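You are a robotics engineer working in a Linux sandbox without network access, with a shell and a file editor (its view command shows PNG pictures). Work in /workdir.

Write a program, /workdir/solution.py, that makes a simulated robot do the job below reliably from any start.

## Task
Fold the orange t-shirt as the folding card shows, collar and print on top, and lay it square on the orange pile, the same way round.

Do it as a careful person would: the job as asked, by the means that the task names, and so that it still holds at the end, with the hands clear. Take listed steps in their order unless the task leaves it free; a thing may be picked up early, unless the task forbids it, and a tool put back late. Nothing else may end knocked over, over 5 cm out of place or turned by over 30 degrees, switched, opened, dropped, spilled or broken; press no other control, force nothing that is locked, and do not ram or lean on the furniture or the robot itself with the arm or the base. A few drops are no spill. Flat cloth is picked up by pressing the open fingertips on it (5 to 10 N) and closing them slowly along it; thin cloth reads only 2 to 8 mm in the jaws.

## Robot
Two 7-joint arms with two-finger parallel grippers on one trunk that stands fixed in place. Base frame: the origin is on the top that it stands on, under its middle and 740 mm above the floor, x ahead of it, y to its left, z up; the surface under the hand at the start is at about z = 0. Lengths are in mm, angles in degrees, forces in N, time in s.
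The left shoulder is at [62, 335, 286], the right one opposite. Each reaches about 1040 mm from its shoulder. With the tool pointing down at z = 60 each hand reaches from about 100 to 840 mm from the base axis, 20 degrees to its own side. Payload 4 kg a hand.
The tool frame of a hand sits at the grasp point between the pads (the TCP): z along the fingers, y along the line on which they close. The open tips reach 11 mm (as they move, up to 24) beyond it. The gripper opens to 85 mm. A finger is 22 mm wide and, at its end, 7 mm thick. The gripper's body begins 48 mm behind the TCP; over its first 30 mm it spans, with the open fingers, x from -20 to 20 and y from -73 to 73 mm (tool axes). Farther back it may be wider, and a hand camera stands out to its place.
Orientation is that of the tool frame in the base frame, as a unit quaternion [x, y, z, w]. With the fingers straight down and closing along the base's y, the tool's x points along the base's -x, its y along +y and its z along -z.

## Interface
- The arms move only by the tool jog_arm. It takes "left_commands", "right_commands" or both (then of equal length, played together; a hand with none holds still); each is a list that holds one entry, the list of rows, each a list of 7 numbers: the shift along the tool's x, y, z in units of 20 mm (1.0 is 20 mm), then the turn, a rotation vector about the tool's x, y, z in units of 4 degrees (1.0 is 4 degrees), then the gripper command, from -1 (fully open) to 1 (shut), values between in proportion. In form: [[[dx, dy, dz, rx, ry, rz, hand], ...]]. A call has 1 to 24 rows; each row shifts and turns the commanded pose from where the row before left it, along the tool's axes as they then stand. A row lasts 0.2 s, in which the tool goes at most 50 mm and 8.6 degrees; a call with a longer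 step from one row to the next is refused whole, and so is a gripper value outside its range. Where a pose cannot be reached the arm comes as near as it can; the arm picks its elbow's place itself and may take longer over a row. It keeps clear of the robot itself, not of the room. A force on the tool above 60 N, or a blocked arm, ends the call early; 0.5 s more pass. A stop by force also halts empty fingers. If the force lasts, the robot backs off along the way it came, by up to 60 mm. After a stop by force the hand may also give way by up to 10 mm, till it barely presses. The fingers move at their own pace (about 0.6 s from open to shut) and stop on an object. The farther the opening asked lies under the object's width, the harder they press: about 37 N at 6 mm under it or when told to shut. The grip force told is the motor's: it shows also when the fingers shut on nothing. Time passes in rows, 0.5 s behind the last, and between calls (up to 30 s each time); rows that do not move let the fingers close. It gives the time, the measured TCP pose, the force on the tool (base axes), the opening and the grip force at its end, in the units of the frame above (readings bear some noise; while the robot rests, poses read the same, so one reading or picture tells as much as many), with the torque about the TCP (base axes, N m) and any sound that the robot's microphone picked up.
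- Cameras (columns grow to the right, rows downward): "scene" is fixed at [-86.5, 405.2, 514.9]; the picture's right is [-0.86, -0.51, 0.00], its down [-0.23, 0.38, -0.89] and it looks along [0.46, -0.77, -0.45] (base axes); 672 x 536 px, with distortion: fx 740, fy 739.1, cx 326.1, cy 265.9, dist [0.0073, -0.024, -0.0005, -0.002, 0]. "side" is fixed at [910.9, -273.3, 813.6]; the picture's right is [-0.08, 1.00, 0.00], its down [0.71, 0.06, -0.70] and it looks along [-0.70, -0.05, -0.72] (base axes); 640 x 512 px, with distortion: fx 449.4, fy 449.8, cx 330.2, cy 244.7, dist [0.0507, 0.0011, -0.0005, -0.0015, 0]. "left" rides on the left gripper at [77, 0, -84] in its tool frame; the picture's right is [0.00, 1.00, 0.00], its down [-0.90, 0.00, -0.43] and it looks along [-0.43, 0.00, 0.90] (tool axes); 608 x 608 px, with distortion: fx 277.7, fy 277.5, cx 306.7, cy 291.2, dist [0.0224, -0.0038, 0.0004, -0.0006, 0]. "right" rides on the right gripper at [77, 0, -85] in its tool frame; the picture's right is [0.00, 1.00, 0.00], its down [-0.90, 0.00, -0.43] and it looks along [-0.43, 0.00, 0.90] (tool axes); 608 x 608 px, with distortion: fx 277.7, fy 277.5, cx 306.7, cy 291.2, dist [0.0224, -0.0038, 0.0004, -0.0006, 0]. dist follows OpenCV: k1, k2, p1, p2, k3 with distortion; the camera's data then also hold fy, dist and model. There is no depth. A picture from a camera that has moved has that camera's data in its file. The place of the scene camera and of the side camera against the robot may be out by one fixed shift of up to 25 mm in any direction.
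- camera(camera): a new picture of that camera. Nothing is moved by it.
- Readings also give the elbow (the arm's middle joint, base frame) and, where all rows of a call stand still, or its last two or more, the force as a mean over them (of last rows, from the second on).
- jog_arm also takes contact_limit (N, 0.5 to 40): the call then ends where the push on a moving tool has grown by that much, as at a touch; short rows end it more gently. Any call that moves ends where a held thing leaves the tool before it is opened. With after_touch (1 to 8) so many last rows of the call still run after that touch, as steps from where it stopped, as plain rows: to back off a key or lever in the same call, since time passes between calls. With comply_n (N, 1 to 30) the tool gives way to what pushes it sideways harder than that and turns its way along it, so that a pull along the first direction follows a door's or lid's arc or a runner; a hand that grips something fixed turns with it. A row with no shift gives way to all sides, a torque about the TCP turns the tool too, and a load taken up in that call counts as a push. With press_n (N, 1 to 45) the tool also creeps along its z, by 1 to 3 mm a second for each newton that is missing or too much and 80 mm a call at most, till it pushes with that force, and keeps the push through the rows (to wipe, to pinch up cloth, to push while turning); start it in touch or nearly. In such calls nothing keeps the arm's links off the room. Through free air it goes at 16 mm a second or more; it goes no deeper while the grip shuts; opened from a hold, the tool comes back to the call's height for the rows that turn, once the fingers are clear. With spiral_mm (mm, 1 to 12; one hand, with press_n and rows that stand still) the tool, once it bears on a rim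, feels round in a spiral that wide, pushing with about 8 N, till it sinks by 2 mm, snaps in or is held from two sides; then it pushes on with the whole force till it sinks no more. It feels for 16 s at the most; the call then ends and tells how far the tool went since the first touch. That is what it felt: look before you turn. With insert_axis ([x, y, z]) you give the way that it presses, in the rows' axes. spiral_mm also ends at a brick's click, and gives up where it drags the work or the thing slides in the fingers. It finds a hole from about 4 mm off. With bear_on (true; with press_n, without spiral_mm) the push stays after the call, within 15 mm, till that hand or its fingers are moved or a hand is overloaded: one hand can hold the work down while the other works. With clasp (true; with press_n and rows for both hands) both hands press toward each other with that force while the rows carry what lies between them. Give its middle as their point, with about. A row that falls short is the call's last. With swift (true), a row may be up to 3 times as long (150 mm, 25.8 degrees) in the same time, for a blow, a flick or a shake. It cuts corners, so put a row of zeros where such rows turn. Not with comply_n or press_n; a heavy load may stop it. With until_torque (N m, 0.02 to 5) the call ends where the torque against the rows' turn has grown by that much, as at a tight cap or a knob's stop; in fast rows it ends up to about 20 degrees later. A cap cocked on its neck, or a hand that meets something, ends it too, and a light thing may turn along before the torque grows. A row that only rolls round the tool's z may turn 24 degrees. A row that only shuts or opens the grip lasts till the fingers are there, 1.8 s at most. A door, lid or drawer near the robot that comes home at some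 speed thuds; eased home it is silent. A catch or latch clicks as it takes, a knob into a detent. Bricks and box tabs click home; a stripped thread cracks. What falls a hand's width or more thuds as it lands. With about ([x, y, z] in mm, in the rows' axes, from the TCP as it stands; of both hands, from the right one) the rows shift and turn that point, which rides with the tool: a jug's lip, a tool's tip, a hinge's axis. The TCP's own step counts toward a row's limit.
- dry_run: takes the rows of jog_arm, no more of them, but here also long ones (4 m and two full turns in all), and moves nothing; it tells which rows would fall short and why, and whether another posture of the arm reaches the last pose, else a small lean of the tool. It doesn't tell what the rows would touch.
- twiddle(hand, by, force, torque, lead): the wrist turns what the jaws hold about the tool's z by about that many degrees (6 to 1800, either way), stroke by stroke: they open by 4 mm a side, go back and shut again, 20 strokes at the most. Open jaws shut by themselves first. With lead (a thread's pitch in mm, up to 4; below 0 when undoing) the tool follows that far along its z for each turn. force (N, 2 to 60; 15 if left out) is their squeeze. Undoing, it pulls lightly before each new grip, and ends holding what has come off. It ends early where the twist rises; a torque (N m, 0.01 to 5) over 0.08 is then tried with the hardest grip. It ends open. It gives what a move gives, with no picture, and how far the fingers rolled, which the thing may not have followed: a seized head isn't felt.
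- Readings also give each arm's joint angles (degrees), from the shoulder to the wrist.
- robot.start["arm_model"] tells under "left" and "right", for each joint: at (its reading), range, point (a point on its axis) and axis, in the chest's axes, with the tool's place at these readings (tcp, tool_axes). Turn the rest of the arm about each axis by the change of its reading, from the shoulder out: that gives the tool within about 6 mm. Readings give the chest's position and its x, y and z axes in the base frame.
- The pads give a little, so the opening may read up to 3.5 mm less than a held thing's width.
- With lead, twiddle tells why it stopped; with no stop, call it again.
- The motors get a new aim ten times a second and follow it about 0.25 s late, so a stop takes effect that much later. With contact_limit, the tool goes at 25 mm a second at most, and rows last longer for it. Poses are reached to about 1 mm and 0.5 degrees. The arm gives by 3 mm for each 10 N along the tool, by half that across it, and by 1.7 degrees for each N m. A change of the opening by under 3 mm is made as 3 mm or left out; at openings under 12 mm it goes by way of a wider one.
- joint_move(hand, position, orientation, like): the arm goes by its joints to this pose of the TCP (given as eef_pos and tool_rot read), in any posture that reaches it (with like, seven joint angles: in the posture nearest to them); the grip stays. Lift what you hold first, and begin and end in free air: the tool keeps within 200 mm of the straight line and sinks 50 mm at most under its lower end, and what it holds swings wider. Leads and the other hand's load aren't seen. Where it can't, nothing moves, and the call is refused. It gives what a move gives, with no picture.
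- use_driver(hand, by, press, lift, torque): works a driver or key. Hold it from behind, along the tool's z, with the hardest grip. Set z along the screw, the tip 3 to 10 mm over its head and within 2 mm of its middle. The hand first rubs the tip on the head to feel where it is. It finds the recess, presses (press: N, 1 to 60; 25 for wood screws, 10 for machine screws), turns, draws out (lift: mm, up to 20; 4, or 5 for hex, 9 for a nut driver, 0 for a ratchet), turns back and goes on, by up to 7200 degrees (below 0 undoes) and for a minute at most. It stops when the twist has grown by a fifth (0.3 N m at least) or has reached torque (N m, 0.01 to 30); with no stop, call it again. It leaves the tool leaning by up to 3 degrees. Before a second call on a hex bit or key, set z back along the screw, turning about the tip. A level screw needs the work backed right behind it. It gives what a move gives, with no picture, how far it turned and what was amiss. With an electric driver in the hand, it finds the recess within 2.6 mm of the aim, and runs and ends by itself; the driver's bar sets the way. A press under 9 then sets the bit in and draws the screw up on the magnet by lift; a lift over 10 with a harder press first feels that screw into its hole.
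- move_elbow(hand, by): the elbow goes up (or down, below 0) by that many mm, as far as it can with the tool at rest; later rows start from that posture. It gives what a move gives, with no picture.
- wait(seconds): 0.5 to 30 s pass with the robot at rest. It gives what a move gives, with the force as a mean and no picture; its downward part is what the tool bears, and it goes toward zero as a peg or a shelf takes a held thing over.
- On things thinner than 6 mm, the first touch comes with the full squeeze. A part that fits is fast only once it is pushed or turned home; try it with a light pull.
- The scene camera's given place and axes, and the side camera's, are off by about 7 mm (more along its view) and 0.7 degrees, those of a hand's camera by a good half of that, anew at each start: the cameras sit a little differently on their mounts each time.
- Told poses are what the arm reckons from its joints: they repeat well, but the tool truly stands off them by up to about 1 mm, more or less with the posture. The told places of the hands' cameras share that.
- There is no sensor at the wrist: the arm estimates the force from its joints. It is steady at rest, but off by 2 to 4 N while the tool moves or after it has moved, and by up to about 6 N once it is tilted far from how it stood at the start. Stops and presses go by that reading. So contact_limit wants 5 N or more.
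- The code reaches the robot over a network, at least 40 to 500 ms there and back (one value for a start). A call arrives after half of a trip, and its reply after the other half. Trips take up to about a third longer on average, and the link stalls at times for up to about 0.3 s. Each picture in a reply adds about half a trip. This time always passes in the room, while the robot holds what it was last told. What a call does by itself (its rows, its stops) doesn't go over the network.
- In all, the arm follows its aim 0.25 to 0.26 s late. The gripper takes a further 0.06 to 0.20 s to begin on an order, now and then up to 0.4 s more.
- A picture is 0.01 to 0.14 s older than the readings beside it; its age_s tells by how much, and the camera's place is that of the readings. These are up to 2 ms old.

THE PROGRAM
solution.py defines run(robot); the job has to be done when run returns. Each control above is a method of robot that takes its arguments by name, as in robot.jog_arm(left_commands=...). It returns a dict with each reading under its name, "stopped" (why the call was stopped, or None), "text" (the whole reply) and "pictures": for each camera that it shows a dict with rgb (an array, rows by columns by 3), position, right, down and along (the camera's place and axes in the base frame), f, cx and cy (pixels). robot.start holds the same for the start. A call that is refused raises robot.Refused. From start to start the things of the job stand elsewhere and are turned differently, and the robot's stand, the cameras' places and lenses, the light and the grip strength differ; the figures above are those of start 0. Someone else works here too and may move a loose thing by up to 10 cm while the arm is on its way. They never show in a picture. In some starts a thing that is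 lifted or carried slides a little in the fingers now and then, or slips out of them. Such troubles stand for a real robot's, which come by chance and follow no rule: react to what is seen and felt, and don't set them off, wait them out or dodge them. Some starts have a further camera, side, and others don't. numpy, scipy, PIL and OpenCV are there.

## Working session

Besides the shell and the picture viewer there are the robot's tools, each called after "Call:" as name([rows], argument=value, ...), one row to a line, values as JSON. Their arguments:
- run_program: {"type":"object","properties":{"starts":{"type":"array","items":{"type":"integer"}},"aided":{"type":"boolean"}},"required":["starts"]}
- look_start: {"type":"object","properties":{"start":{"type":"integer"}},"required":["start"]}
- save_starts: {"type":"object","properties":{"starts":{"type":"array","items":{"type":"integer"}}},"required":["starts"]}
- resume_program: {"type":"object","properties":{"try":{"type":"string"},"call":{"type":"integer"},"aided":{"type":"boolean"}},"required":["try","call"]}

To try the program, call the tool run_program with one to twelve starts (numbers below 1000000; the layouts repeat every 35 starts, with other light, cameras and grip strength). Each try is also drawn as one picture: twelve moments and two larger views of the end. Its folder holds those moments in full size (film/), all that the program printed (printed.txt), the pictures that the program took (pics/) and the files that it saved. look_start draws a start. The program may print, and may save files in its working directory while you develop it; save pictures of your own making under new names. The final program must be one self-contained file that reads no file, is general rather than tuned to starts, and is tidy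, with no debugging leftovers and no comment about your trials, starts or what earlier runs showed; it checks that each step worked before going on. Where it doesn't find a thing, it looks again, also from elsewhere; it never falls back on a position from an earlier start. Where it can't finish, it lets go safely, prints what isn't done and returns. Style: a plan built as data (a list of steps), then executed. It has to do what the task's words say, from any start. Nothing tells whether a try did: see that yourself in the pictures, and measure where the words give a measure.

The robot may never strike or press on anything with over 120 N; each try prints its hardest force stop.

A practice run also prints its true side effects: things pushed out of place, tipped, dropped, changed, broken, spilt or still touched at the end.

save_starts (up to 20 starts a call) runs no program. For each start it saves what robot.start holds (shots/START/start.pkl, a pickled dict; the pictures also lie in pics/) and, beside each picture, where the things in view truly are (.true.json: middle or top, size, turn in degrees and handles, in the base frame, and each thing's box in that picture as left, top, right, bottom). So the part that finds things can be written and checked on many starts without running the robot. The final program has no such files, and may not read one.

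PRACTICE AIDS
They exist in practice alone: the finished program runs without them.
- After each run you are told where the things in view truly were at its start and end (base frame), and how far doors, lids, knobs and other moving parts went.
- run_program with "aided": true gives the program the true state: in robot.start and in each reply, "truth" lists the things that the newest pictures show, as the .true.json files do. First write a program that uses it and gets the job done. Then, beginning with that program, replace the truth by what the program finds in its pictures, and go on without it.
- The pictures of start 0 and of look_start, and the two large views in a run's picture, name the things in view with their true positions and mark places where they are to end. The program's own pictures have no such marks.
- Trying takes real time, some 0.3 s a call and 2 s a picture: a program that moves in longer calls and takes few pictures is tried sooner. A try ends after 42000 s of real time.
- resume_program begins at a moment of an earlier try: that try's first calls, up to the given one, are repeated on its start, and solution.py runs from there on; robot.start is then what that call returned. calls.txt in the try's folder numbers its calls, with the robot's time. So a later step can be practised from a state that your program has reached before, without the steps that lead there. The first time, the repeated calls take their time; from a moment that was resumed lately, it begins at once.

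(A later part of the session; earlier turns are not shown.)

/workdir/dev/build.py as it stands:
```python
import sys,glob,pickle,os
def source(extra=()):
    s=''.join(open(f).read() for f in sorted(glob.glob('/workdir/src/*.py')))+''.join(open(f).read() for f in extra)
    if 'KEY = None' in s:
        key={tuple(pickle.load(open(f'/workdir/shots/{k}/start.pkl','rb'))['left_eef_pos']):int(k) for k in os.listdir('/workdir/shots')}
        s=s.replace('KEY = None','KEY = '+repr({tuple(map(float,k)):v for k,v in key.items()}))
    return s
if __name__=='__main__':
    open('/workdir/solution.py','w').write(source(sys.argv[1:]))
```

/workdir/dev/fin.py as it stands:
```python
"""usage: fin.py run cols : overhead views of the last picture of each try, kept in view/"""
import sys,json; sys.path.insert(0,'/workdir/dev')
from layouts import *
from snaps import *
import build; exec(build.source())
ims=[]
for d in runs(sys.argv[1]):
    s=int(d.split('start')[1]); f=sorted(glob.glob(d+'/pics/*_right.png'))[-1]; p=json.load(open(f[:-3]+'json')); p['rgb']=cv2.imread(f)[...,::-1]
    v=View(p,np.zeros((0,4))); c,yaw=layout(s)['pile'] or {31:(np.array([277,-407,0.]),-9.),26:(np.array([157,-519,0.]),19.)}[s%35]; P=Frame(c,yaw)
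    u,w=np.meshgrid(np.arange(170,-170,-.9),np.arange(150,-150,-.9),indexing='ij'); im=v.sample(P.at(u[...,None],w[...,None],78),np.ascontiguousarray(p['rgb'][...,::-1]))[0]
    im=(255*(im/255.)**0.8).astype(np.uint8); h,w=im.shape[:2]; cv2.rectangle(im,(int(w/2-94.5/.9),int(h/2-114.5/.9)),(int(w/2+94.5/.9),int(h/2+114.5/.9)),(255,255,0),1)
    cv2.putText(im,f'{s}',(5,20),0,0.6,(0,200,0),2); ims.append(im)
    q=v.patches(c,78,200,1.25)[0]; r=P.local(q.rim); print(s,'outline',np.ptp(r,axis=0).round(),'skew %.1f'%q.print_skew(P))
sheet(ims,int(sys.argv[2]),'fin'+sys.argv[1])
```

Call:
run_program(starts=[245,247,248,253,255,261,265,266,267,271,272,275])

```text
start 245: the program ran to its end; ended at 307 s after 128 calls; force stops 0; side effects: none; picture: runs/033_start245/film.png
truly, at the start (base frame, mm): orange t-shirt middle [316.0, -56.0, 2.0], its own corners (two of the hem, then the upper outer ends) [[52.0, -164.0, 2.0], [129.0, 160.0, 2.0], [486.0, 164.0, 3.0], [370.0, -327.0, 3.0]], the middle of its top edge [513.0, -102.0, 2.0], 100% lying open; folding card middle [561.0, -603.0, 133.0], turned -87.0 degrees; folded orange t-shirt middle [244.0, -477.0, 52.0], turned -92.0 degrees; folded orange t-shirt middle [250.0, -473.0, 31.0], turned -91.0 degrees; folded orange t-shirt middle [244.0, -481.0, 10.0], turned -93.0 degrees; tissue carton middle [630.0, 370.0, 40.0], turned -95.0 degrees
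truly, at the end (base frame, mm): orange t-shirt middle [237.0, -479.0, 73.0], its own corners (two of the hem, then the upper outer ends) [[347.0, -445.0, 73.0], [312.0, -517.0, 73.0], [272.0, -433.0, 72.0], [254.0, -527.0, 77.0]], the middle of its top edge [339.0, -473.0, 69.0], 27% lying open; folded orange t-shirt middle [244.0, -477.0, 52.0], turned -92.0 degrees; folded orange t-shirt middle [250.0, -473.0, 31.0], turned -91.0 degrees; folded orange t-shirt middle [244.0, -481.0, 10.0], turned -93.0 degrees
The shirt lies folded on its pile.

start 247: the program ran to its end; ended at 334 s after 119 calls; force stops 0; side effects: none; picture: runs/033_start247/film.png
truly, at the start (base frame, mm): orange t-shirt middle [364.0, -50.0, 2.0], its own corners (two of the hem, then the upper outer ends) [[112.0, -183.0, 2.0], [157.0, 146.0, 2.0], [512.0, 184.0, 3.0], [444.0, -316.0, 3.0]], the middle of its top edge [565.0, -77.0, 2.0], 100% lying open; folding card middle [554.0, -590.0, 133.0], turned -93.0 degrees; folded orange t-shirt middle [160.0, -528.0, 52.0], turned -97.0 degrees; folded orange t-shirt middle [166.0, -529.0, 31.0], turned -96.0 degrees; folded orange t-shirt middle [160.0, -536.0, 10.0], turned -99.0 degrees; tissue carton middle [630.0, 370.0, 40.0], turned -95.0 degrees
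truly, at the end (base frame, mm): orange t-shirt middle [162.0, -529.0, 74.0], its own corners (two of the hem, then the upper outer ends) [[249.0, -512.0, 79.0], [255.0, -568.0, 74.0], [198.0, -487.0, 76.0], [184.0, -582.0, 76.0]], the middle of its top edge [261.0, -534.0, 76.0], 26% lying open; folded orange t-shirt middle [160.0, -528.0, 52.0], turned -97.0 degrees; folded orange t-shirt middle [166.0, -529.0, 31.0], turned -96.0 degrees; folded orange t-shirt middle [160.0, -536.0, 10.0], turned -99.0 degrees
The shirt lies folded on its pile.

start 248: the program ran to its end; ended at 315 s after 128 calls; force stops 0; side effects: none; picture: runs/033_start248/film.png
truly, at the start (base frame, mm): orange t-shirt middle [339.0, 25.0, 2.0], its own corners (two of the hem, then the upper outer ends) [[262.0, -250.0, 2.0], [54.0, 10.0, 2.0], [271.0, 293.0, 3.0], [586.0, -101.0, 3.0]], the middle of its top edge [498.0, 151.0, 2.0], 100% lying open; folded orange t-shirt middle [528.0, -450.0, 52.0], turned -73.0 degrees; folded orange t-shirt middle [527.0, -442.0, 31.0], turned -72.0 degrees; folded orange t-shirt middle [524.0, -450.0, 10.0], turned -74.0 degrees; folding card middle [866.0, -286.0, 133.0], turned -40.0 degrees
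truly, at the end (base frame, mm): orange t-shirt middle [522.0, -452.0, 76.0], its own corners (two of the hem, then the upper outer ends) [[597.0, -399.0, 73.0], [605.0, -448.0, 76.0], [537.0, -394.0, 78.0], [573.0, -486.0, 77.0]], the middle of its top edge [622.0, -413.0, 66.0], 26% lying open; folded orange t-shirt middle [528.0, -450.0, 52.0], turned -73.0 degrees; tissue carton middle [184.0, 495.0, 40.0], turned -50.0 degrees; folded orange t-shirt middle [527.0, -442.0, 31.0], turned -72.0 degrees; folded orange t-shirt middle [524.0, -450.0, 10.0], turned -74.0 degrees
The shirt lies folded on its pile.

start 253: the program ran to its end; ended at 306 s after 116 calls; force stops 0; side effects: none; picture: runs/033_start253/film.png
truly, at the start (base frame, mm): orange t-shirt middle [380.0, -46.0, 2.0], its own corners (two of the hem, then the upper outer ends) [[119.0, -162.0, 2.0], [187.0, 164.0, 2.0], [544.0, 177.0, 3.0], [441.0, -317.0, 3.0]], the middle of its top edge [579.0, -87.0, 2.0], 100% lying open; folding card middle [577.0, -629.0, 133.0], turned -87.0 degrees; folded orange t-shirt middle [188.0, -517.0, 52.0], turned -97.0 degrees; folded orange t-shirt middle [193.0, -517.0, 31.0], turned -96.0 degrees; folded orange t-shirt middle [187.0, -524.0, 10.0], turned -98.0 degrees; tissue carton middle [630.0, 370.0, 40.0], turned -95.0 degrees
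truly, at the end (base frame, mm): orange t-shirt middle [183.0, -528.0, 73.0], its own corners (two of the hem, then the upper outer ends) [[288.0, -493.0, 72.0], [262.0, -560.0, 71.0], [195.0, -479.0, 73.0], [197.0, -567.0, 75.0]], the middle of its top edge [289.0, -528.0, 71.0], 27% lying open; folded orange t-shirt middle [188.0, -517.0, 52.0], turned -97.0 degrees; folded orange t-shirt middle [193.0, -517.0, 31.0], turned -96.0 degrees; folded orange t-shirt middle [187.0, -524.0, 10.0], turned -98.0 degrees
The shirt lies folded on its pile.

start 255: the program ran to its end; ended at 281 s after 127 calls; force stops 0; side effects: none; picture: runs/033_start255/film.png
truly, at the start (base frame, mm): orange t-shirt middle [352.0, 28.0, 2.0], its own corners (two of the hem, then the upper outer ends) [[313.0, -255.0, 2.0], [71.0, -26.0, 2.0], [247.0, 285.0, 3.0], [613.0, -62.0, 3.0]], the middle of its top edge [491.0, 175.0, 2.0], 100% lying open; folded orange t-shirt middle [479.0, -467.0, 52.0], turned -32.0 degrees; folded orange t-shirt middle [476.0, -456.0, 31.0], turned -31.0 degrees; folded orange t-shirt middle [478.0, -463.0, 10.0], turned -34.0 degrees; folding card middle [843.0, -267.0, 133.0], turned -45.0 degrees
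truly, at the end (base frame, mm): orange t-shirt middle [471.0, -474.0, 72.0], its own corners (two of the hem, then the upper outer ends) [[483.0, -362.0, 74.0], [553.0, -410.0, 72.0], [429.0, -438.0, 72.0], [523.0, -471.0, 76.0]], the middle of its top edge [514.0, -377.0, 71.0], 29% lying open; folded orange t-shirt middle [479.0, -467.0, 52.0], turned -32.0 degrees; tissue carton middle [184.0, 495.0, 40.0], turned -50.0 degrees; folded orange t-shirt middle [476.0, -456.0, 31.0], turned -31.0 degrees; folded orange t-shirt middle [478.0, -463.0, 10.0], turned -34.0 degrees
The shirt lies folded on its pile.

start 261: the program ran to its end; ended at 305 s after 117 calls; force stops 0; side effects: none; picture: runs/033_start261/film.png
truly, at the start (base frame, mm): orange t-shirt middle [429.0, -88.0, 2.0], its own corners (two of the hem, then the upper outer ends) [[220.0, -282.0, 2.0], [179.0, 48.0, 2.0], [511.0, 176.0, 3.0], [575.0, -324.0, 3.0]], the middle of its top edge [630.0, -63.0, 2.0], 100% lying open; folding card middle [616.0, -618.0, 133.0], turned -90.0 degrees; folded orange t-shirt middle [259.0, -509.0, 52.0], turned -74.0 degrees; folded orange t-shirt middle [263.0, -501.0, 31.0], turned -73.0 degrees; folded orange t-shirt middle [260.0, -507.0, 10.0], turned -75.0 degrees; tissue carton middle [680.0, 370.0, 40.0], turned -95.0 degrees
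truly, at the end (base frame, mm): orange t-shirt middle [256.0, -509.0, 73.0], its own corners (two of the hem, then the upper outer ends) [[340.0, -442.0, 72.0], [362.0, -507.0, 79.0], [246.0, -446.0, 72.0], [296.0, -555.0, 76.0]], the middle of its top edge [363.0, -485.0, 72.0], 27% lying open; folded orange t-shirt middle [259.0, -509.0, 52.0], turned -74.0 degrees; folded orange t-shirt middle [263.0, -501.0, 31.0], turned -73.0 degrees; folded orange t-shirt middle [260.0, -507.0, 10.0], turned -75.0 degrees
The shirt lies folded on its pile.

start 265: the program ran to its end; ended at 345 s after 127 calls; force stops 0; side effects: none; picture: runs/033_start265/film.png
truly, at the start (base frame, mm): orange t-shirt middle [328.0, -106.0, 2.0], its own corners (two of the hem, then the upper outer ends) [[206.0, -364.0, 2.0], [45.0, -73.0, 2.0], [306.0, 170.0, 3.0], [551.0, -271.0, 3.0]], the middle of its top edge [505.0, -8.0, 2.0], 100% lying open; folded orange t-shirt middle [519.0, -477.0, 52.0], turned -25.0 degrees; folded orange t-shirt middle [518.0, -471.0, 31.0], turned -24.0 degrees; folded orange t-shirt middle [520.0, -477.0, 10.0], turned -27.0 degrees
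truly, at the end (base frame, mm): orange t-shirt middle [512.0, -479.0, 74.0], its own corners (two of the hem, then the upper outer ends) [[537.0, -382.0, 78.0], [590.0, -407.0, 73.0], [474.0, -437.0, 72.0], [574.0, -478.0, 76.0]], the middle of its top edge [558.0, -383.0, 74.0], 26% lying open; tissue carton middle [255.0, 424.0, 40.0], turned -50.0 degrees; folded orange t-shirt middle [519.0, -477.0, 52.0], turned -26.0 degrees; folded orange t-shirt middle [518.0, -471.0, 31.0], turned -24.0 degrees; folded orange t-shirt middle [520.0, -477.0, 10.0], turned -27.0 degrees
The shirt lies folded on its pile.

start 266: the program ran to its end; ended at 279 s after 121 calls; force stops 0; side effects: none; picture: runs/033_start266/film.png
truly, at the start (base frame, mm): orange t-shirt middle [307.0, -17.0, 2.0], its own corners (two of the hem, then the upper outer ends) [[299.0, -302.0, 2.0], [34.0, -100.0, 2.0], [176.0, 227.0, 3.0], [577.0, -79.0, 3.0]], the middle of its top edge [430.0, 144.0, 2.0], 100% lying open; folded orange t-shirt middle [449.0, -402.0, 52.0], turned -17.0 degrees; folded orange t-shirt middle [449.0, -399.0, 31.0], turned -16.0 degrees; folded orange t-shirt middle [454.0, -406.0, 10.0], turned -19.0 degrees
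truly, at the end (base frame, mm): orange t-shirt middle [457.0, -403.0, 73.0], its own corners (two of the hem, then the upper outer ends) [[440.0, -314.0, 71.0], [504.0, -314.0, 74.0], [409.0, -366.0, 73.0], [514.0, -383.0, 76.0]], the middle of its top edge [478.0, -301.0, 68.0], 27% lying open; folded orange t-shirt middle [450.0, -402.0, 52.0], turned -17.0 degrees; tissue carton middle [184.0, 495.0, 40.0], turned -50.0 degrees; folded orange t-shirt middle [449.0, -399.0, 31.0], turned -16.0 degrees; folded orange t-shirt middle [454.0, -406.0, 10.0], turned -19.0 degrees
The shirt lies folded on its pile.

start 267: the program ran to its end; ended at 366 s after 132 calls; force stops 0; side effects: none; picture: runs/033_start267/film.png
truly, at the start (base frame, mm): orange t-shirt middle [349.0, 75.0, 2.0], its own corners (two of the hem, then the upper outer ends) [[97.0, -58.0, 2.0], [143.0, 272.0, 2.0], [498.0, 309.0, 3.0], [428.0, -191.0, 3.0]], the middle of its top edge [550.0, 47.0, 2.0], 100% lying open; tissue carton middle [680.0, 520.0, 40.0], turned -95.0 degrees; folded orange t-shirt middle [264.0, -324.0, 52.0], turned -70.0 degrees; folded orange t-shirt middle [267.0, -319.0, 31.0], turned -69.0 degrees; folded orange t-shirt middle [265.0, -324.0, 10.0], turned -72.0 degrees
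truly, at the end (base frame, mm): orange t-shirt middle [259.0, -319.0, 73.0], its own corners (two of the hem, then the upper outer ends) [[339.0, -254.0, 73.0], [353.0, -321.0, 74.0], [289.0, -267.0, 71.0], [297.0, -352.0, 83.0]], the middle of its top edge [361.0, -281.0, 70.0], 28% lying open; folded orange t-shirt middle [264.0, -324.0, 52.0], turned -70.0 degrees; folded orange t-shirt middle [267.0, -319.0, 31.0], turned -69.0 degrees; folded orange t-shirt middle [265.0, -324.0, 10.0], turned -72.0 degrees
The shirt lies folded on its pile.

start 271: the program ran to its end; ended at 311 s after 129 calls; force stops 0; side effects: none; picture: runs/033_start271/film.png
truly, at the start (base frame, mm): orange t-shirt middle [333.0, -84.0, 2.0], its own corners (two of the hem, then the upper outer ends) [[80.0, -215.0, 2.0], [128.0, 114.0, 2.0], [483.0, 149.0, 3.0], [410.0, -350.0, 3.0]], the middle of its top edge [534.0, -113.0, 2.0], 100% lying open; folding card middle [589.0, -565.0, 133.0], turned -94.0 degrees; tissue carton middle [630.0, 370.0, 40.0], turned -95.0 degrees; folded orange t-shirt middle [157.0, -519.0, 52.0], turned -71.0 degrees
truly, at the end (base frame, mm): orange t-shirt middle [152.0, -522.0, 73.0], its own corners (two of the hem, then the upper outer ends) [[229.0, -455.0, 72.0], [241.0, -522.0, 71.0], [176.0, -468.0, 72.0], [185.0, -552.0, 80.0]], the middle of its top edge [250.0, -482.0, 73.0], 28% lying open; folded orange t-shirt middle [157.0, -519.0, 52.0], turned -71.0 degrees; folded orange t-shirt middle [161.0, -514.0, 31.0], turned -70.0 degrees; folded orange t-shirt middle [158.0, -520.0, 10.0], turned -72.0 degrees
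The shirt lies folded on its pile.

start 272: the program ran to its end; ended at 342 s after 135 calls; force stops 0; side effects: none; picture: runs/033_start272/film.png
truly, at the start (base frame, mm): orange t-shirt middle [339.0, 21.0, 2.0], its own corners (two of the hem, then the upper outer ends) [[306.0, -262.0, 2.0], [60.0, -38.0, 2.0], [230.0, 276.0, 3.0], [602.0, -64.0, 3.0]], the middle of its top edge [475.0, 171.0, 2.0], 100% lying open; folded orange t-shirt middle [450.0, -359.0, 52.0], turned -11.0 degrees; folded orange t-shirt middle [448.0, -357.0, 31.0], turned -10.0 degrees; folded orange t-shirt middle [454.0, -363.0, 10.0], turned -13.0 degrees; folding card middle [858.0, -254.0, 133.0], turned -51.0 degrees
truly, at the end (base frame, mm): orange t-shirt middle [439.0, -372.0, 73.0], its own corners (two of the hem, then the upper outer ends) [[423.0, -273.0, 76.0], [500.0, -278.0, 73.0], [379.0, -362.0, 72.0], [499.0, -357.0, 77.0]], the middle of its top edge [451.0, -266.0, 70.0], 27% lying open; folded orange t-shirt middle [450.0, -359.0, 52.0], turned -12.0 degrees; tissue carton middle [184.0, 495.0, 40.0], turned -50.0 degrees; folded orange t-shirt middle [448.0, -357.0, 31.0], turned -10.0 degrees; folded orange t-shirt middle [454.0, -363.0, 10.0], turned -13.0 degrees
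The shirt lies folded on its pile.

start 275: the program ran to its end; ended at 302 s after 129 calls; force stops 0; side effects: none; picture: runs/033_start275/film.png
truly, at the start (base frame, mm): orange t-shirt middle [278.0, -82.0, 2.0], its own corners (two of the hem, then the upper outer ends) [[234.0, -364.0, 2.0], [-3.0, -130.0, 2.0], [179.0, 177.0, 3.0], [538.0, -178.0, 3.0]], the middle of its top edge [421.0, 62.0, 2.0], 100% lying open; folded orange t-shirt middle [515.0, -462.0, 52.0], turned -18.0 degrees; folded orange t-shirt middle [515.0, -459.0, 31.0], turned -16.0 degrees; folded orange t-shirt middle [520.0, -466.0, 10.0], turned -19.0 degrees; folding card middle [842.0, -222.0, 133.0], turned -50.0 degrees
truly, at the end (base frame, mm): orange t-shirt middle [507.0, -463.0, 73.0], its own corners (two of the hem, then the upper outer ends) [[501.0, -366.0, 71.0], [574.0, -379.0, 72.0], [467.0, -413.0, 72.0], [569.0, -454.0, 77.0]], the middle of its top edge [556.0, -365.0, 67.0], 27% lying open; folded orange t-shirt middle [515.0, -462.0, 52.0], turned -18.0 degrees; tissue carton middle [184.0, 495.0, 40.0], turned -50.0 degrees; folded orange t-shirt middle [515.0, -459.0, 31.0], turned -16.0 degrees; folded orange t-shirt middle [520.0, -466.0, 10.0], turned -19.0 degrees
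The shirt lies folded on its pile.
```

```bash
cd /workdir; export OMP_NUM_THREADS=1; python3 dev/fin.py 033 6 | tr '\n' ';'; echo; md5sum solution.py runs/033_start245/solution.py
```

```text
245 outline [207. 183.] skew 2.0;247 outline [226. 192.] skew 7.0;248 outline [215. 181.] skew 0.9;253 outline [218. 200.] skew 2.9;255 outline [221. 214.] skew 6.3;261 outline [219. 186.] skew 1.7;265 outline [216. 187.] skew -3.6;266 outline [233. 204.] skew 8.1;267 outline [222. 192.] skew 1.3;271 outline [220. 198.] skew 2.8;272 outline [219. 199.] skew 2.5;275 outline [219. 192.] skew -3.8;
1da209b36dca855b5c838a569d79bf7d  solution.py
1da209b36dca855b5c838a569d79bf7d  runs/033_start245/solution.py
```

View /workdir/view/fin033.png

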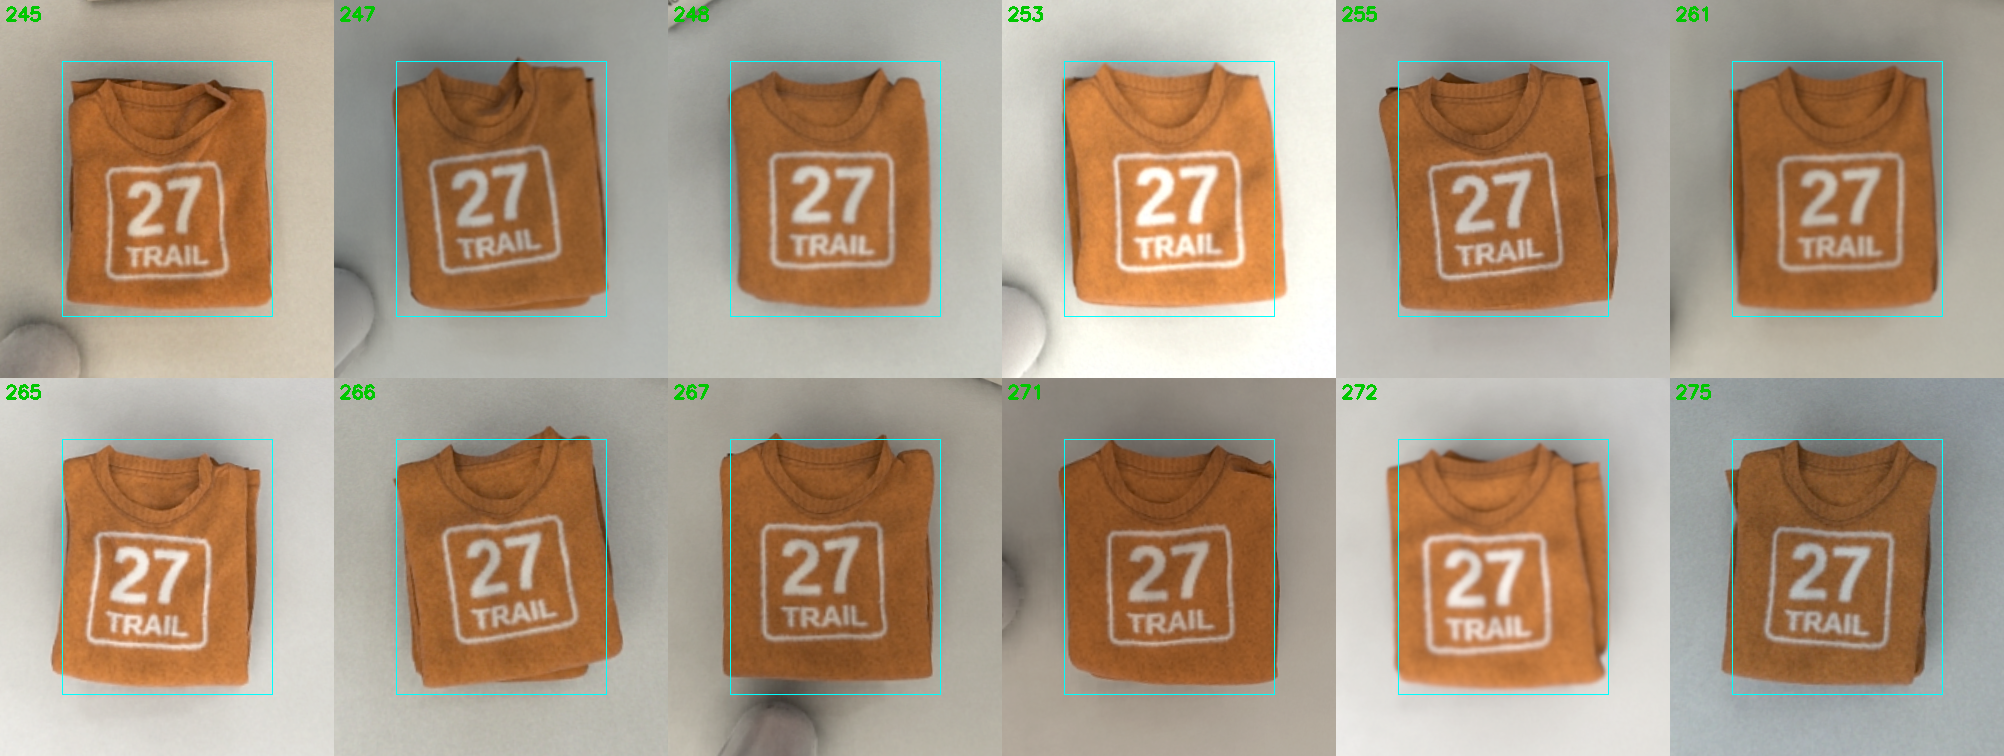

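```bash
cd /workdir; md5sum solution.py; ls; ls src dev; wc -l src/*; ls runs 2>/dev/null | tail -5
```

```text
1da209b36dca855b5c838a569d79bf7d  solution.py
dev
pics
runs
shots
solution.py
src
start0
view
dev:
box.py
build.py
crop.py
dbg.py
e1.py
e2.py
e3.py
e4.py
e5.py
ed.py
ext.py
f1.py
fin.py
final_031.py
geo.py
kin.py
last.py
layouts.py
lib.py
list.py
map.py
mk.py
mock.py
mockall.sh
mockx.py
o1.py
pics.py
reg.py
relay.py
res.py
room.py
sheet.py
sill.py
snaps.py
src_013
src_019
src_025
src_027
src_031
src_single
stage.py
t_cal.py
t_carry.py
t_die.py
t_far.py
t_lay.py
t_map.py
t_pick.py
t_plan.py
t_ref.py
t_ref2.py
t_swiv.py
t_two.py
t_vis.py
t_vis2.py
tops.py
tops2.py
wall.py
walls.pkl
x1.py
x2.py
x3.py
x4.py
x5.py
x6.py
x7.py
x8.py

src:
a_geometry.py
b_arms.py
c_vision.py
d_planning.py
e_strokes.py
f_body.py
g_job.py
h_run.py
  115 src/a_geometry.py
   85 src/b_arms.py
  239 src/c_vision.py
  145 src/d_planning.py
  193 src/e_strokes.py
  156 src/f_body.py
  395 src/g_job.py
   26 src/h_run.py
 1354 total
033_start266
033_start267
033_start271
033_start272
033_start275
```

```bash
cd /workdir; cat src/a_* src/g_* src/h_*
```

```text
"""Folds a t-shirt as its folding card shows and lays it on its pile, collar and print on top."""
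import copy
import itertools
import re
from dataclasses import dataclass, replace

import cv2
import numpy as np
from scipy import ndimage
from scipy.optimize import least_squares
from scipy.spatial import cKDTree
from scipy.spatial.transform import Rotation

HANDS = ("left", "right")
OTHER = {"left": "right", "right": "left"}
UP = np.array([0.0, 0.0, 1.0])


class Trouble(Exception):
    """A step could not be done."""


# ---------------------------------------------------------------- geometry

def unit(v):
    return np.asarray(v, float) / np.linalg.norm(v)


def heading(degrees):
    return np.array([np.cos(np.radians(degrees)), np.sin(np.radians(degrees)), 0.0])


def bearing(v):
    return float(np.degrees(np.arctan2(v[1], v[0])))


def wrap(degrees):
    return (degrees + 180.0) % 360.0 - 180.0


def turn(axis, degrees):
    return Rotation.from_rotvec(np.radians(degrees) * unit(axis)).as_matrix()


def flat(p):
    return np.array([p[0], p[1], 0.0])


@dataclass
class Frame:
    """Axes on the table: u toward the collar, v to the left of that."""
    origin: np.ndarray
    yaw: float

    @property
    def u(self):
        return heading(self.yaw)

    @property
    def v(self):
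        return heading(self.yaw + 90)

    def at(self, u, v, z=0.0):
        return self.origin + u * self.u + v * self.v + z * UP

    def local(self, points):
        return (np.asarray(points) - self.origin) @ np.stack([self.u, self.v], 1)

    def toward(self, other, share):
        return Frame(self.origin + share * (other.origin - self.origin), self.yaw + share * (other.yaw - self.yaw))


def carried(points, frame, places):
    """Where the points would lie if the frame were taken to each of the places (other frames)."""
    local = frame.local(points)
    origins, axes = np.array([place.origin for place in places]), np.array([[place.u, place.v] for place in places])
    return origins[:, None] + local @ axes + points[:, 2:] * UP


@dataclass
class Pose:
    """The tool's place and axes, and the opening of its jaws."""
    p: np.ndarray
    R: np.ndarray
    gap: float

    def raised(self, dz):
        return replace(self, p=self.p + dz * UP)


def finger_reach(gap):
    """How far the fingertips stand beyond the TCP at this opening."""
    return np.sqrt(57.15 ** 2 - (gap / 2 - 5.7) ** 2) - 32.85


def tips_at(point, R, gap):
    """The pose with the middle of the fingertips over the point and their lowest corner at its height."""
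    low = 11 * abs(R[2, 0]) + (gap / 2 + 7) * abs(R[2, 1])
    return Pose(point + low * UP - finger_reach(gap) * R[:, 2], R, gap)


def upright(closing):
    """The tool's axes with the fingers straight down and closing along this line."""
    return np.stack([np.cross(closing, -UP), closing, -UP], 1)


def between(a, b, share):
    spin = Rotation.from_matrix(a.R.T @ b.R).as_rotvec()
    return Pose(a.p + share * (b.p - a.p), a.R @ Rotation.from_rotvec(share * spin).as_matrix(),
                a.gap + share * (b.gap - a.gap))


def rows_needed(a, b, step=48.0):
    angle = np.degrees(Rotation.from_matrix(a.R.T @ b.R).magnitude())
    return max(1, int(np.ceil(np.linalg.norm(b.p - a.p) / step)), int(np.ceil(angle / 8.4)))


# ---------------------------------------------------------------- the job

SURVEY_SPOTS = ((380, -200), (380, 150), (450, -450), (200, -450))
HOLDING = 0.8  # least opening with cloth in the jaws
MOVED = 0.11   # least contradiction between two sights of a thing that has been moved


def is_any(patch):
    return True


def is_printed(patch):
    return patch.printed


def is_plain(patch):
    return not patch.printed


def is_spread(patch):
    return not patch.printed and patch.area > 70000


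class Job:
    def __init__(self, robot):
        self.body = Body(robot)
        self.planner = self.body.planner
        self.table = self.planner.table
        self.frame = None   # of the shirt: at the middle of its hem, later in the middle of the folded shirt
        self.patch = None   # the shirt as last seen
        self.length = self.width = None
        self.sides = {}     # where its edges lie along v: 1 on the left, -1 on the right

    # ------------------------------------------------------------ looking

    def sight(self, centre, z, reach, wanted):
        """A new picture, and of the wanted things in it the one nearest to the centre."""
        view = self.body.snap("right")
        self.table.add(view)
        found = filter(wanted, view.patches(centre, z, reach, 1.25))
        return view, min(found, key=lambda patch: np.linalg.norm(patch.centre - centre), default=None)

    def look(self, frame, half_size, z, wanted, swings=None, pan=0.0):
        """Sights from above that show the wanted thing whole; looks from higher up and elsewhere if need be."""
        for attempt in range(4):
            size = np.array(half_size, float) + 45 * attempt
            strokes = self.body.get_ready([{"right": look_strokes(frame, size, z, swings if attempt < 2 else None, pan)}])
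            sights = []
            for phase in ("look", "pan") if pan else ("look",):
                if phase == "pan" or self.body.opening("right") < 80:
                    self.body.perform(strokes, phase)
                sights.append(self.sight(frame.origin, z, np.linalg.norm(size) + 110, wanted))
            if all(patch and patch.cut <= 50 * max(attempt, 1) for _, patch in sights):
                return sights
            if sights[0][1]:
                frame = Frame(sights[0][1].centre, frame.yaw + 45 * attempt)
        raise Trouble("it cannot be seen whole")

    def look_at_shirt(self):
        spread = [abs(self.sides[sign]) + (130 if abs(self.sides[sign]) > 130 else 45) for sign in (1, -1)]
        middle = Frame(self.frame.at(self.length / 2, (spread[0] - spread[1]) / 2), self.frame.yaw)
        self.patch = self.look(middle, (self.length / 2 + 35, np.mean(spread)), 3.0, is_plain)[0][1]

    def settle_frame(self, sides):
        """Lays the frame on the hem and on those of the shirt's sides whose place is known."""
        patch = self.patch
        frame = Frame(patch.centre, patch.squared(self.frame.yaw))
        frame = Frame(frame.at(np.median(patch.edge(frame, 0, -1, -50, 50)), 0), frame.yaw)
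        for _ in range(2):
            edges = {sign: patch.edge(frame, 1, sign, 20, 220) for sign in sides}
            slope = np.mean([np.median(edge[-20:] - edge[:20]) / (4 * (len(edge) - 20)) for edge in edges.values()])
            aside = np.mean([np.median(edge) - self.sides[sign] for sign, edge in edges.items()]) - 120 * slope
            frame = Frame(frame.at(0, aside), frame.yaw + np.degrees(slope))
            frame = Frame(frame.at(np.median(patch.edge(frame, 0, -1, -70, 70)), 0), frame.yaw)
        self.frame = frame

    def look_at_pile(self, pan=0.0):
        pile = self.planner.pile
        sights = self.look(pile.frame, pile.size / 2 + 40, pile.top - 11, is_printed, pan=pan)
        if pan:
            heights = np.arange(5.0, 160.0, 0.5)
            prints = [np.array([view.onto(patch.white.mean(0), z) for z in heights]) for view, patch in sights]
            pile.top = heights[np.linalg.norm(prints[0] - prints[1], axis=1).argmin()] + 5
        patch = sights[0][1].seen_at(sights[0][0], pile.top - 11)
        frame, *size = patch.rectangle(patch.print_heading())
        self.planner.pile = Pile(frame, np.array(size), pile.top, frame.local(patch.white.mean(0)), patch.print_area)

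    def shirt_is_still_there(self, strokes):
        """A last look with the hands that are about to go down on it."""
        views = (self.body.snap(hand, self.planner.pile.balls()) for hand in strokes if "down" in strokes[hand].phases)
        return all(view.contradiction(self.patch.rim) < MOVED for view in views)

    def pile_is_still_there(self):
        """A look past the shirt that hangs between the hands."""
        left, right = (self.body.pose(hand).p for hand in HANDS)
        hanging = np.array([[*(left + share * (right - left) - drop * UP), 42]
                            for share in np.linspace(-0.15, 1.15, 6) for drop in range(-10, 191, 25)])
        pile = self.planner.pile
        return all(self.body.snap(hand, hanging).contradiction(pile.outline(pile.top - 11)) < MOVED for hand in HANDS)

    # ------------------------------------------------------------ steps

    def find_things(self):
        for hand in HANDS:
            self.table.add(self.body.view(self.body.now["pictures"][hand]))
        for spot in SURVEY_SPOTS:
            middle = Frame(np.array([*spot, 0.0]), 0.0)
            self.body.get_ready([{"right": look_strokes(middle, np.array([280, 500]), 0.0)}])
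            view = self.body.snap("right")
            self.table.add(view)
            for patch in view.patches(middle.origin, 3.0, 700, 2.5):
                if patch.printed and not self.planner.pile:
                    centre = flat(view.onto(patch.white.mean(0), 60.0))
                    self.planner.pile = Pile(Frame(centre, patch.squared()), np.array([240.0, 240.0]), 60.0)
                elif is_spread(patch) and (self.patch is None or patch.area > self.patch.area):
                    self.patch = patch
            if self.planner.pile and self.patch:
                return
        raise Trouble("the shirt or its pile is nowhere to be seen")

    def measure_shirt(self):
        """Looks at the flat shirt with the hand turned three ways, which also tells how the camera sits."""
        self.body.mounts["right"] = np.zeros(6)
        for _ in range(3):
            sights = []
            for swings, pan in (((0,), 140.0), ((90, 270), 0.0), ((180,), 0.0)):
                middle = Frame(self.patch.centre, self.patch.collar_heading())
                sights += self.look(middle, (260, 290), 3.0, is_spread, swings, pan)
                self.patch = sights[-1][1]
            fix, misfit = fit_mount([view for view, _ in sights], [patch.rim for _, patch in sights], 3.0)
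            if misfit < 1.5:
                break
        else:
            raise Trouble("the pictures of the shirt do not agree")
        self.body.mounts["right"] = fix
        self.patch = sights[-1][0].remounted(fix).patches(self.patch.centre, 3.0, 450, 1.25)[0]
        self.frame = Frame(self.patch.centre, self.patch.collar_heading())
        hem = np.median(self.patch.edge(self.frame, 0, -1, -50, 50))
        left, right = (np.median(self.patch.edge(self.frame, 1, sign, hem + 20, hem + 220)) for sign in (1, -1))
        self.sides = {1: (left - right) / 2, -1: (right - left) / 2}
        self.settle_frame((1, -1))
        self.length = self.patch.edge(self.frame, 0, 1, -80, 80).max()
        self.table.find_far_edge(Frame(self.patch.centre, self.frame.yaw))

    def measure_pile(self):
        """Two sights of the pile's print tell its height."""
        self.look_at_pile(pan=130.0)

    def slide(self, moved):
        """Takes the shirt to another frame with the fingertips pressed on it."""
        point = self.patch.centre
        if abs(moved.yaw - self.frame.yaw) < 45:
            way = carried(point[None], self.frame, [moved])[0, 0] - point
            ahead = self.frame.local(self.frame.origin + way) / max(np.linalg.norm(way), 40) * [0.2 * self.length, 15]
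            point = self.frame.at(*(self.frame.local(point) + ahead))
        strokes = slide_strokes(point, self.frame, moved, 2.0)
        strokes = self.body.get_ready([{hand: strokes} for hand in HANDS])
        if not self.shirt_is_still_there(strokes):
            return
        hand = next(hand for hand in HANDS if "along" in strokes[hand].phases)
        stopped = self.body.perform(strokes, "down")
        before = self.body.pose(hand)
        stopped = stopped or self.body.press(strokes, "along", 6)
        after = self.body.pose(hand)
        spin = bearing(after.R[:, 1]) - bearing(before.R[:, 1])
        self.frame = Frame(flat(after.p) + turn(UP, spin) @ flat(self.frame.origin - before.p), wrap(self.frame.yaw + spin))
        if stopped:
            raise Trouble(f"sliding the shirt was stopped: {stopped}")
        self.finish_phase(strokes, "off")

    def better_place(self, ways, later=None, limit=6.0, spins=range(-20, 21, 10)):
        """Where to slide the shirt so that the arms can work on it well, or None if it may stay."""
        cost = self.body.choose(ways(self.frame))[0] if 0 in spins else np.inf
        if cost < limit:
            return None
        frame, centre, pile = self.frame, self.patch.centre, self.planner.pile
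        steps = np.array(list(itertools.product(range(-160, 161, 20), range(-160, 161, 20), spins)), float)
        places = [Frame(centre + du * frame.u + dv * frame.v + turn(UP, spin) @ (frame.origin - centre), frame.yaw + spin)
                  for du, dv, spin in steps]
        effort, fits = np.linalg.norm(steps * [1, 1, 3 * (0 in spins)], axis=1) / 60, True
        for share in (0.25, 0.5, 0.75, 1.0):
            rims = carried(self.patch.rim[::12], frame, [frame.toward(place, share) for place in places])
            off_pile = np.linalg.norm(np.maximum(np.abs(pile.frame.local(rims)) - pile.size / 2, 0), axis=2).min(1)
            fits &= (self.table.read(self.table.to_edge, rims).min(1) > 10) & (off_pile > 35 * share)
        effort += (np.maximum(70 - self.table.read(self.table.to_standing, rims).min(1), 0) / 25) ** 2
        if later:
            effort += 0.6 * self.planner.unease(later(frame), frame, places)
        guesses = np.where(fits, effort + self.planner.unease(ways(frame), frame, places), np.inf)
        best = (cost - 1.5, None)
        for tried in range(24):
            k = guesses.argmin()
            if np.isinf(guesses[k]) or tried >= 6 and np.isfinite(best[0]):
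                break
            total = self.body.choose(ways(places[k]))[0] + effort[k] / 2
            best = min(best, (total, places[k]), key=lambda pair: pair[0])
            guesses[np.linalg.norm((steps - steps[k]) * [1, 1, 2], axis=1) < 29] = np.inf
        return best[1]

    def holds(self, strokes):
        return all(self.body.opening(hand) >= HOLDING for hand in strokes if "close" in strokes[hand].phases)

    def take_hold(self, strokes):
        """Whether every hand that pinches has cloth in its jaws afterwards; if not, they all let go again."""
        if not self.shirt_is_still_there(strokes):
            return False
        stopped = self.body.perform(strokes, "down") or self.body.press(strokes, "close", 7)
        if stopped or not self.holds(strokes):
            self.go_back(strokes, "down", "close")
            return False
        return True

    def go_back(self, strokes, *phases):
        """Undoes these phases, the last one first."""
        for stroke in strokes.values():
            if "close" in stroke.phases:
                stroke.phases["back"] = [pose.raised(3) for phase in phases for pose in stroke.phases[phase]][::-1]
        self.finish_phase(strokes, "back")

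    def finish_phase(self, strokes, phase):
        """Plays a phase to its end although a hand loses its hold."""
        paths = {hand: stroke.phases[phase] for hand, stroke in strokes.items() if phase in stroke.phases}
        for _ in range(3):
            if not self.body.play(paths):
                return
            done = 1 + np.argmin(sum(np.array([np.linalg.norm(pose.p - self.body.pose(hand).p) for pose in path])
                                     for hand, path in paths.items()))
            paths = {hand: path[min(done, len(path) - 1):] for hand, path in paths.items()}
        raise Trouble("the arms are held up")

    def fold(self, ways):
        strokes = self.body.get_ready(ways(self.frame))
        if self.take_hold(strokes):
            self.finish_phase(strokes, "over")
            self.finish_phase(strokes, "off")

    def side_ways(self, sign, line):
        """How the hands can fold in what lies beyond the line on one side; None if nothing does."""
        corner = np.median(self.patch.edge(self.frame, 1, sign, 10, 40)) * sign
        tip = self.patch.outermost(self.frame, [0, sign]) * [1, sign]
        grips = [(18.0, corner - SIDE_BITE)] if corner > line + 22 else []
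        grips += [(tip[0] - 7, tip[1] - SIDE_BITE - 2)] if tip[1] > line + 22 and tip[0] > 150 else []

        def ways(frame):
            strokes = [fold_strokes(Pinch(frame.at(u, sign * v), sign * frame.v, SIDE_BITE + 11),
                                    frame.at(u, sign * (2 * line + 7 - v)), 10, 10) for u, v in grips]
            return [dict(zip(hands, strokes)) for hands in (HANDS, HANDS[::-1])]
        return ways if grips else None

    def hem_ways(self, frame):
        spread, ways = self.planner.pile.size[1] / 2 - 23, {}
        for hand, sign in zip(HANDS, (1, -1)):
            pinch = Pinch(frame.at(HEM_BITE, sign * spread), -frame.u, HEM_BITE + 12, (4, 4), 7)
            strokes = fold_strokes(pinch, frame.at(self.length - HEM_BITE - HEM_ROLL, sign * spread), 14, 18)
            ways[hand] = [from_aside(stroke, 35 * sign * frame.v, 35 * sign * frame.v) for stroke in strokes]
        return [ways]

    def fold_side(self, sign):
        line = self.planner.pile.size[1] / 2 + SIDE_ROLL
        for _ in range(5):
            self.look_at_shirt()
            self.settle_frame((-sign,))
            ways = self.side_ways(sign, line)
            if ways is None:
                self.sides[sign] = np.median(self.patch.edge(self.frame, 1, sign, 20, 220))
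                return
            place = self.better_place(ways, self.hem_ways if sign > 0 else None)
            if place:
                self.slide(place)
            else:
                self.fold(ways)
        raise Trouble("the side does not stay folded")

    def fold_hem(self):
        for _ in range(5):
            self.look_at_shirt()
            if np.ptp(self.frame.local(self.patch.rim)[:, 0]) < 0.7 * self.length:
                self.frame = Frame(self.patch.centre, self.frame.yaw)
                return
            middle = (self.sides[1] + self.sides[-1]) / 2
            self.sides = {sign: side - middle for sign, side in self.sides.items()}
            self.settle_frame((1, -1))
            place = self.better_place(self.hem_ways, limit=8.0)
            if place:
                self.slide(place)
            else:
                self.fold(self.hem_ways)
        raise Trouble("the hem does not stay folded")

    def measure_packet(self):
        self.patch = self.look(self.frame, (160, 140), 9.0, is_plain)[0][1]
        self.frame, self.length, self.width = self.patch.rectangle(self.frame.yaw)
        if np.abs(self.planner.pile.size - [self.length, self.width]).max() > 40:
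            raise Trouble(f"the folded shirt measures {self.length:.0f} by {self.width:.0f} mm, unlike those on the pile")

    def carry_ways(self):
        """How both hands can take the folded shirt from a frame to the pile, with the tilts that suit the pile's place."""
        pile, layings = self.planner.pile, {}
        places = {hand: sign * (self.width / 2 - SHOULDER_INSET) for hand, sign in zip(HANDS, (1, -1))}
        leans = [(lean, last) for lean in range(-15, 76, 15) for last in (-40, -25, -10, 10, 30, 45) if -72 < last - lean < 32]
        for hand, pitches, lates in zip(HANDS, ((0, 12, 24, 36, 48), (15, 0, -15, -30)), ((0, 12, 24, 36), (0,))):
            strokes = [lay_stroke(pile, self.length, places[hand], (flip, pitch, *lean, late))
                       for flip, pitch, lean, late in itertools.product((1, -1), pitches, leans, lates)]
            best = {}
            for stroke in self.planner.rate(hand, strokes, self.body.joints(hand)):
                best.setdefault((*stroke.tilt[:2], stroke.tilt[2] // 45, stroke.tilt[4]), stroke.tilt)
            layings[hand] = [stroke for stroke in strokes if stroke.tilt in list(best.values())[:12]]
            if not best:
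                raise Trouble("the pile lies out of the arms' reach")
        return lambda frame: [{hand: carry_strokes(frame, self.length, pile, places[hand], layings[hand]) for hand in HANDS}]

    def swivel(self):
        """Turns the folded shirt on the table till its collar faces the robot."""
        for _ in range(4):
            if abs(wrap(self.frame.yaw - 180)) < 25:
                return
            spins = [spin for yaw in (170, 180, 190) for spin in (yaw - self.frame.yaw) % 360 - np.array([0, 360])
                     if abs(spin) <= 180]
            place = self.better_place(self.carry_ways(), spins=spins)
            if place is None:
                raise Trouble("there is no room to turn the folded shirt")
            self.slide(place)
            self.measure_packet()
        raise Trouble("the folded shirt does not turn")

    def carry(self, strokes):
        """Whether the shirt came to hang in both hands over the pile; if not, it is laid back."""
        done = ["down", "close"]
        for phase in ("lift", "across", "poise"):
            self.finish_phase(strokes, phase)
            done.append(phase)
            if not self.holds(strokes) or phase == "poise" and not self.pile_is_still_there():
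                self.go_back(strokes, *done)
                return False
        return True

    def turn_onto_pile(self):
        for _ in range(5):
            self.look_at_pile()
            self.measure_packet()
            ways = self.carry_ways()
            place = self.better_place(ways, limit=14.0)
            if place:
                self.slide(place)
                continue
            strokes = self.body.get_ready(ways(self.frame))
            if self.take_hold(strokes) and self.carry(strokes):
                self.finish_phase(strokes, "lay")
                self.finish_phase(strokes, "off")
                return
        raise Trouble("the folded shirt cannot be brought to the pile")

    def touch_up(self, strokes):
        """One stroke on the pile; it is left out where neither hand gets at that place."""
        ways = [{hand: strokes} for hand in HANDS]
        if self.body.choose(ways)[0] < 20:
            strokes = self.body.get_ready(ways)
            self.finish_phase(strokes, "down")
            self.body.perform(strokes, "touch", step=10.0, contact_limit=5)
            self.finish_phase(strokes, "off")

    def smooth_out(self):
        """Brushes the collar flat, then pats down the fold, the middle and the collar."""
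        pile = self.planner.pile
        fold = 28 - pile.size[0] / 2
        self.touch_up(brush_strokes(pile))
        for u, v in ((fold, 22), (fold, -22), (-45, 0), (75, 0)):
            self.touch_up(pat_strokes(pile, u, v))

    def check_stack(self):
        pile = self.planner.pile
        patch = self.look(pile.frame, pile.size / 2 + 40, pile.top + 20, is_any)[0][1]
        if not patch.printed:
            raise Trouble("its print does not show")
        faults = {"cloth stands out beyond the pile": (np.abs(pile.frame.local(patch.rim)) - pile.size / 2).max() > 25,
                  "the print lies off its place": np.abs(pile.frame.local(patch.white.mean(0)) - pile.print_place).max() > 25,
                  "it lies askew": abs(patch.print_skew(pile.frame)) > 10,
                  "the print does not lie flat": patch.print_area < 0.7 * pile.print_area}
        if any(faults.values()):
            raise Trouble(", ".join(fault for fault, found in faults.items() if found))

    def attempt(self, step, arguments):
        """Does a step, and after a mishap starts it anew with the hands clear. Gives the reason if it stays undone."""
        for doubt in (0.0, 3.0, 6.0):
            self.planner.doubt = doubt
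            try:
                return step(self, *arguments)
            except Trouble as trouble:
                reason = str(trouble)
            try:
                self.body.withdraw()
            except Trouble as trouble:
                return f"{reason}, and {trouble}"
        return reason


PLAN = [
    ("find the shirt and its pile", Job.find_things, ()),
    ("measure the shirt", Job.measure_shirt, ()),
    ("measure the pile", Job.measure_pile, ()),
    ("fold the right side and sleeve in", Job.fold_side, (-1,)),
    ("fold the left side and sleeve in", Job.fold_side, (1,)),
    ("fold the hem up to the collar", Job.fold_hem, ()),
    ("check the folded size", Job.measure_packet, ()),
    ("bring the collar round", Job.swivel, ()),
    ("turn the shirt over onto the pile", Job.turn_onto_pile, ()),
    ("smooth it out", Job.smooth_out, ()),
    ("check that it lies square on the pile", Job.check_stack, ()),
]


def run(robot):
    job = Job(robot)
    for number, (name, step, arguments) in enumerate(PLAN):
        reason = job.attempt(step, arguments)
        if reason:
            print(f"Could not {name}: {reason}.")
            print("Not done:", "; ".join(name for name, _, _ in PLAN[number:]))
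            return
    print("The shirt lies folded on its pile.")
```

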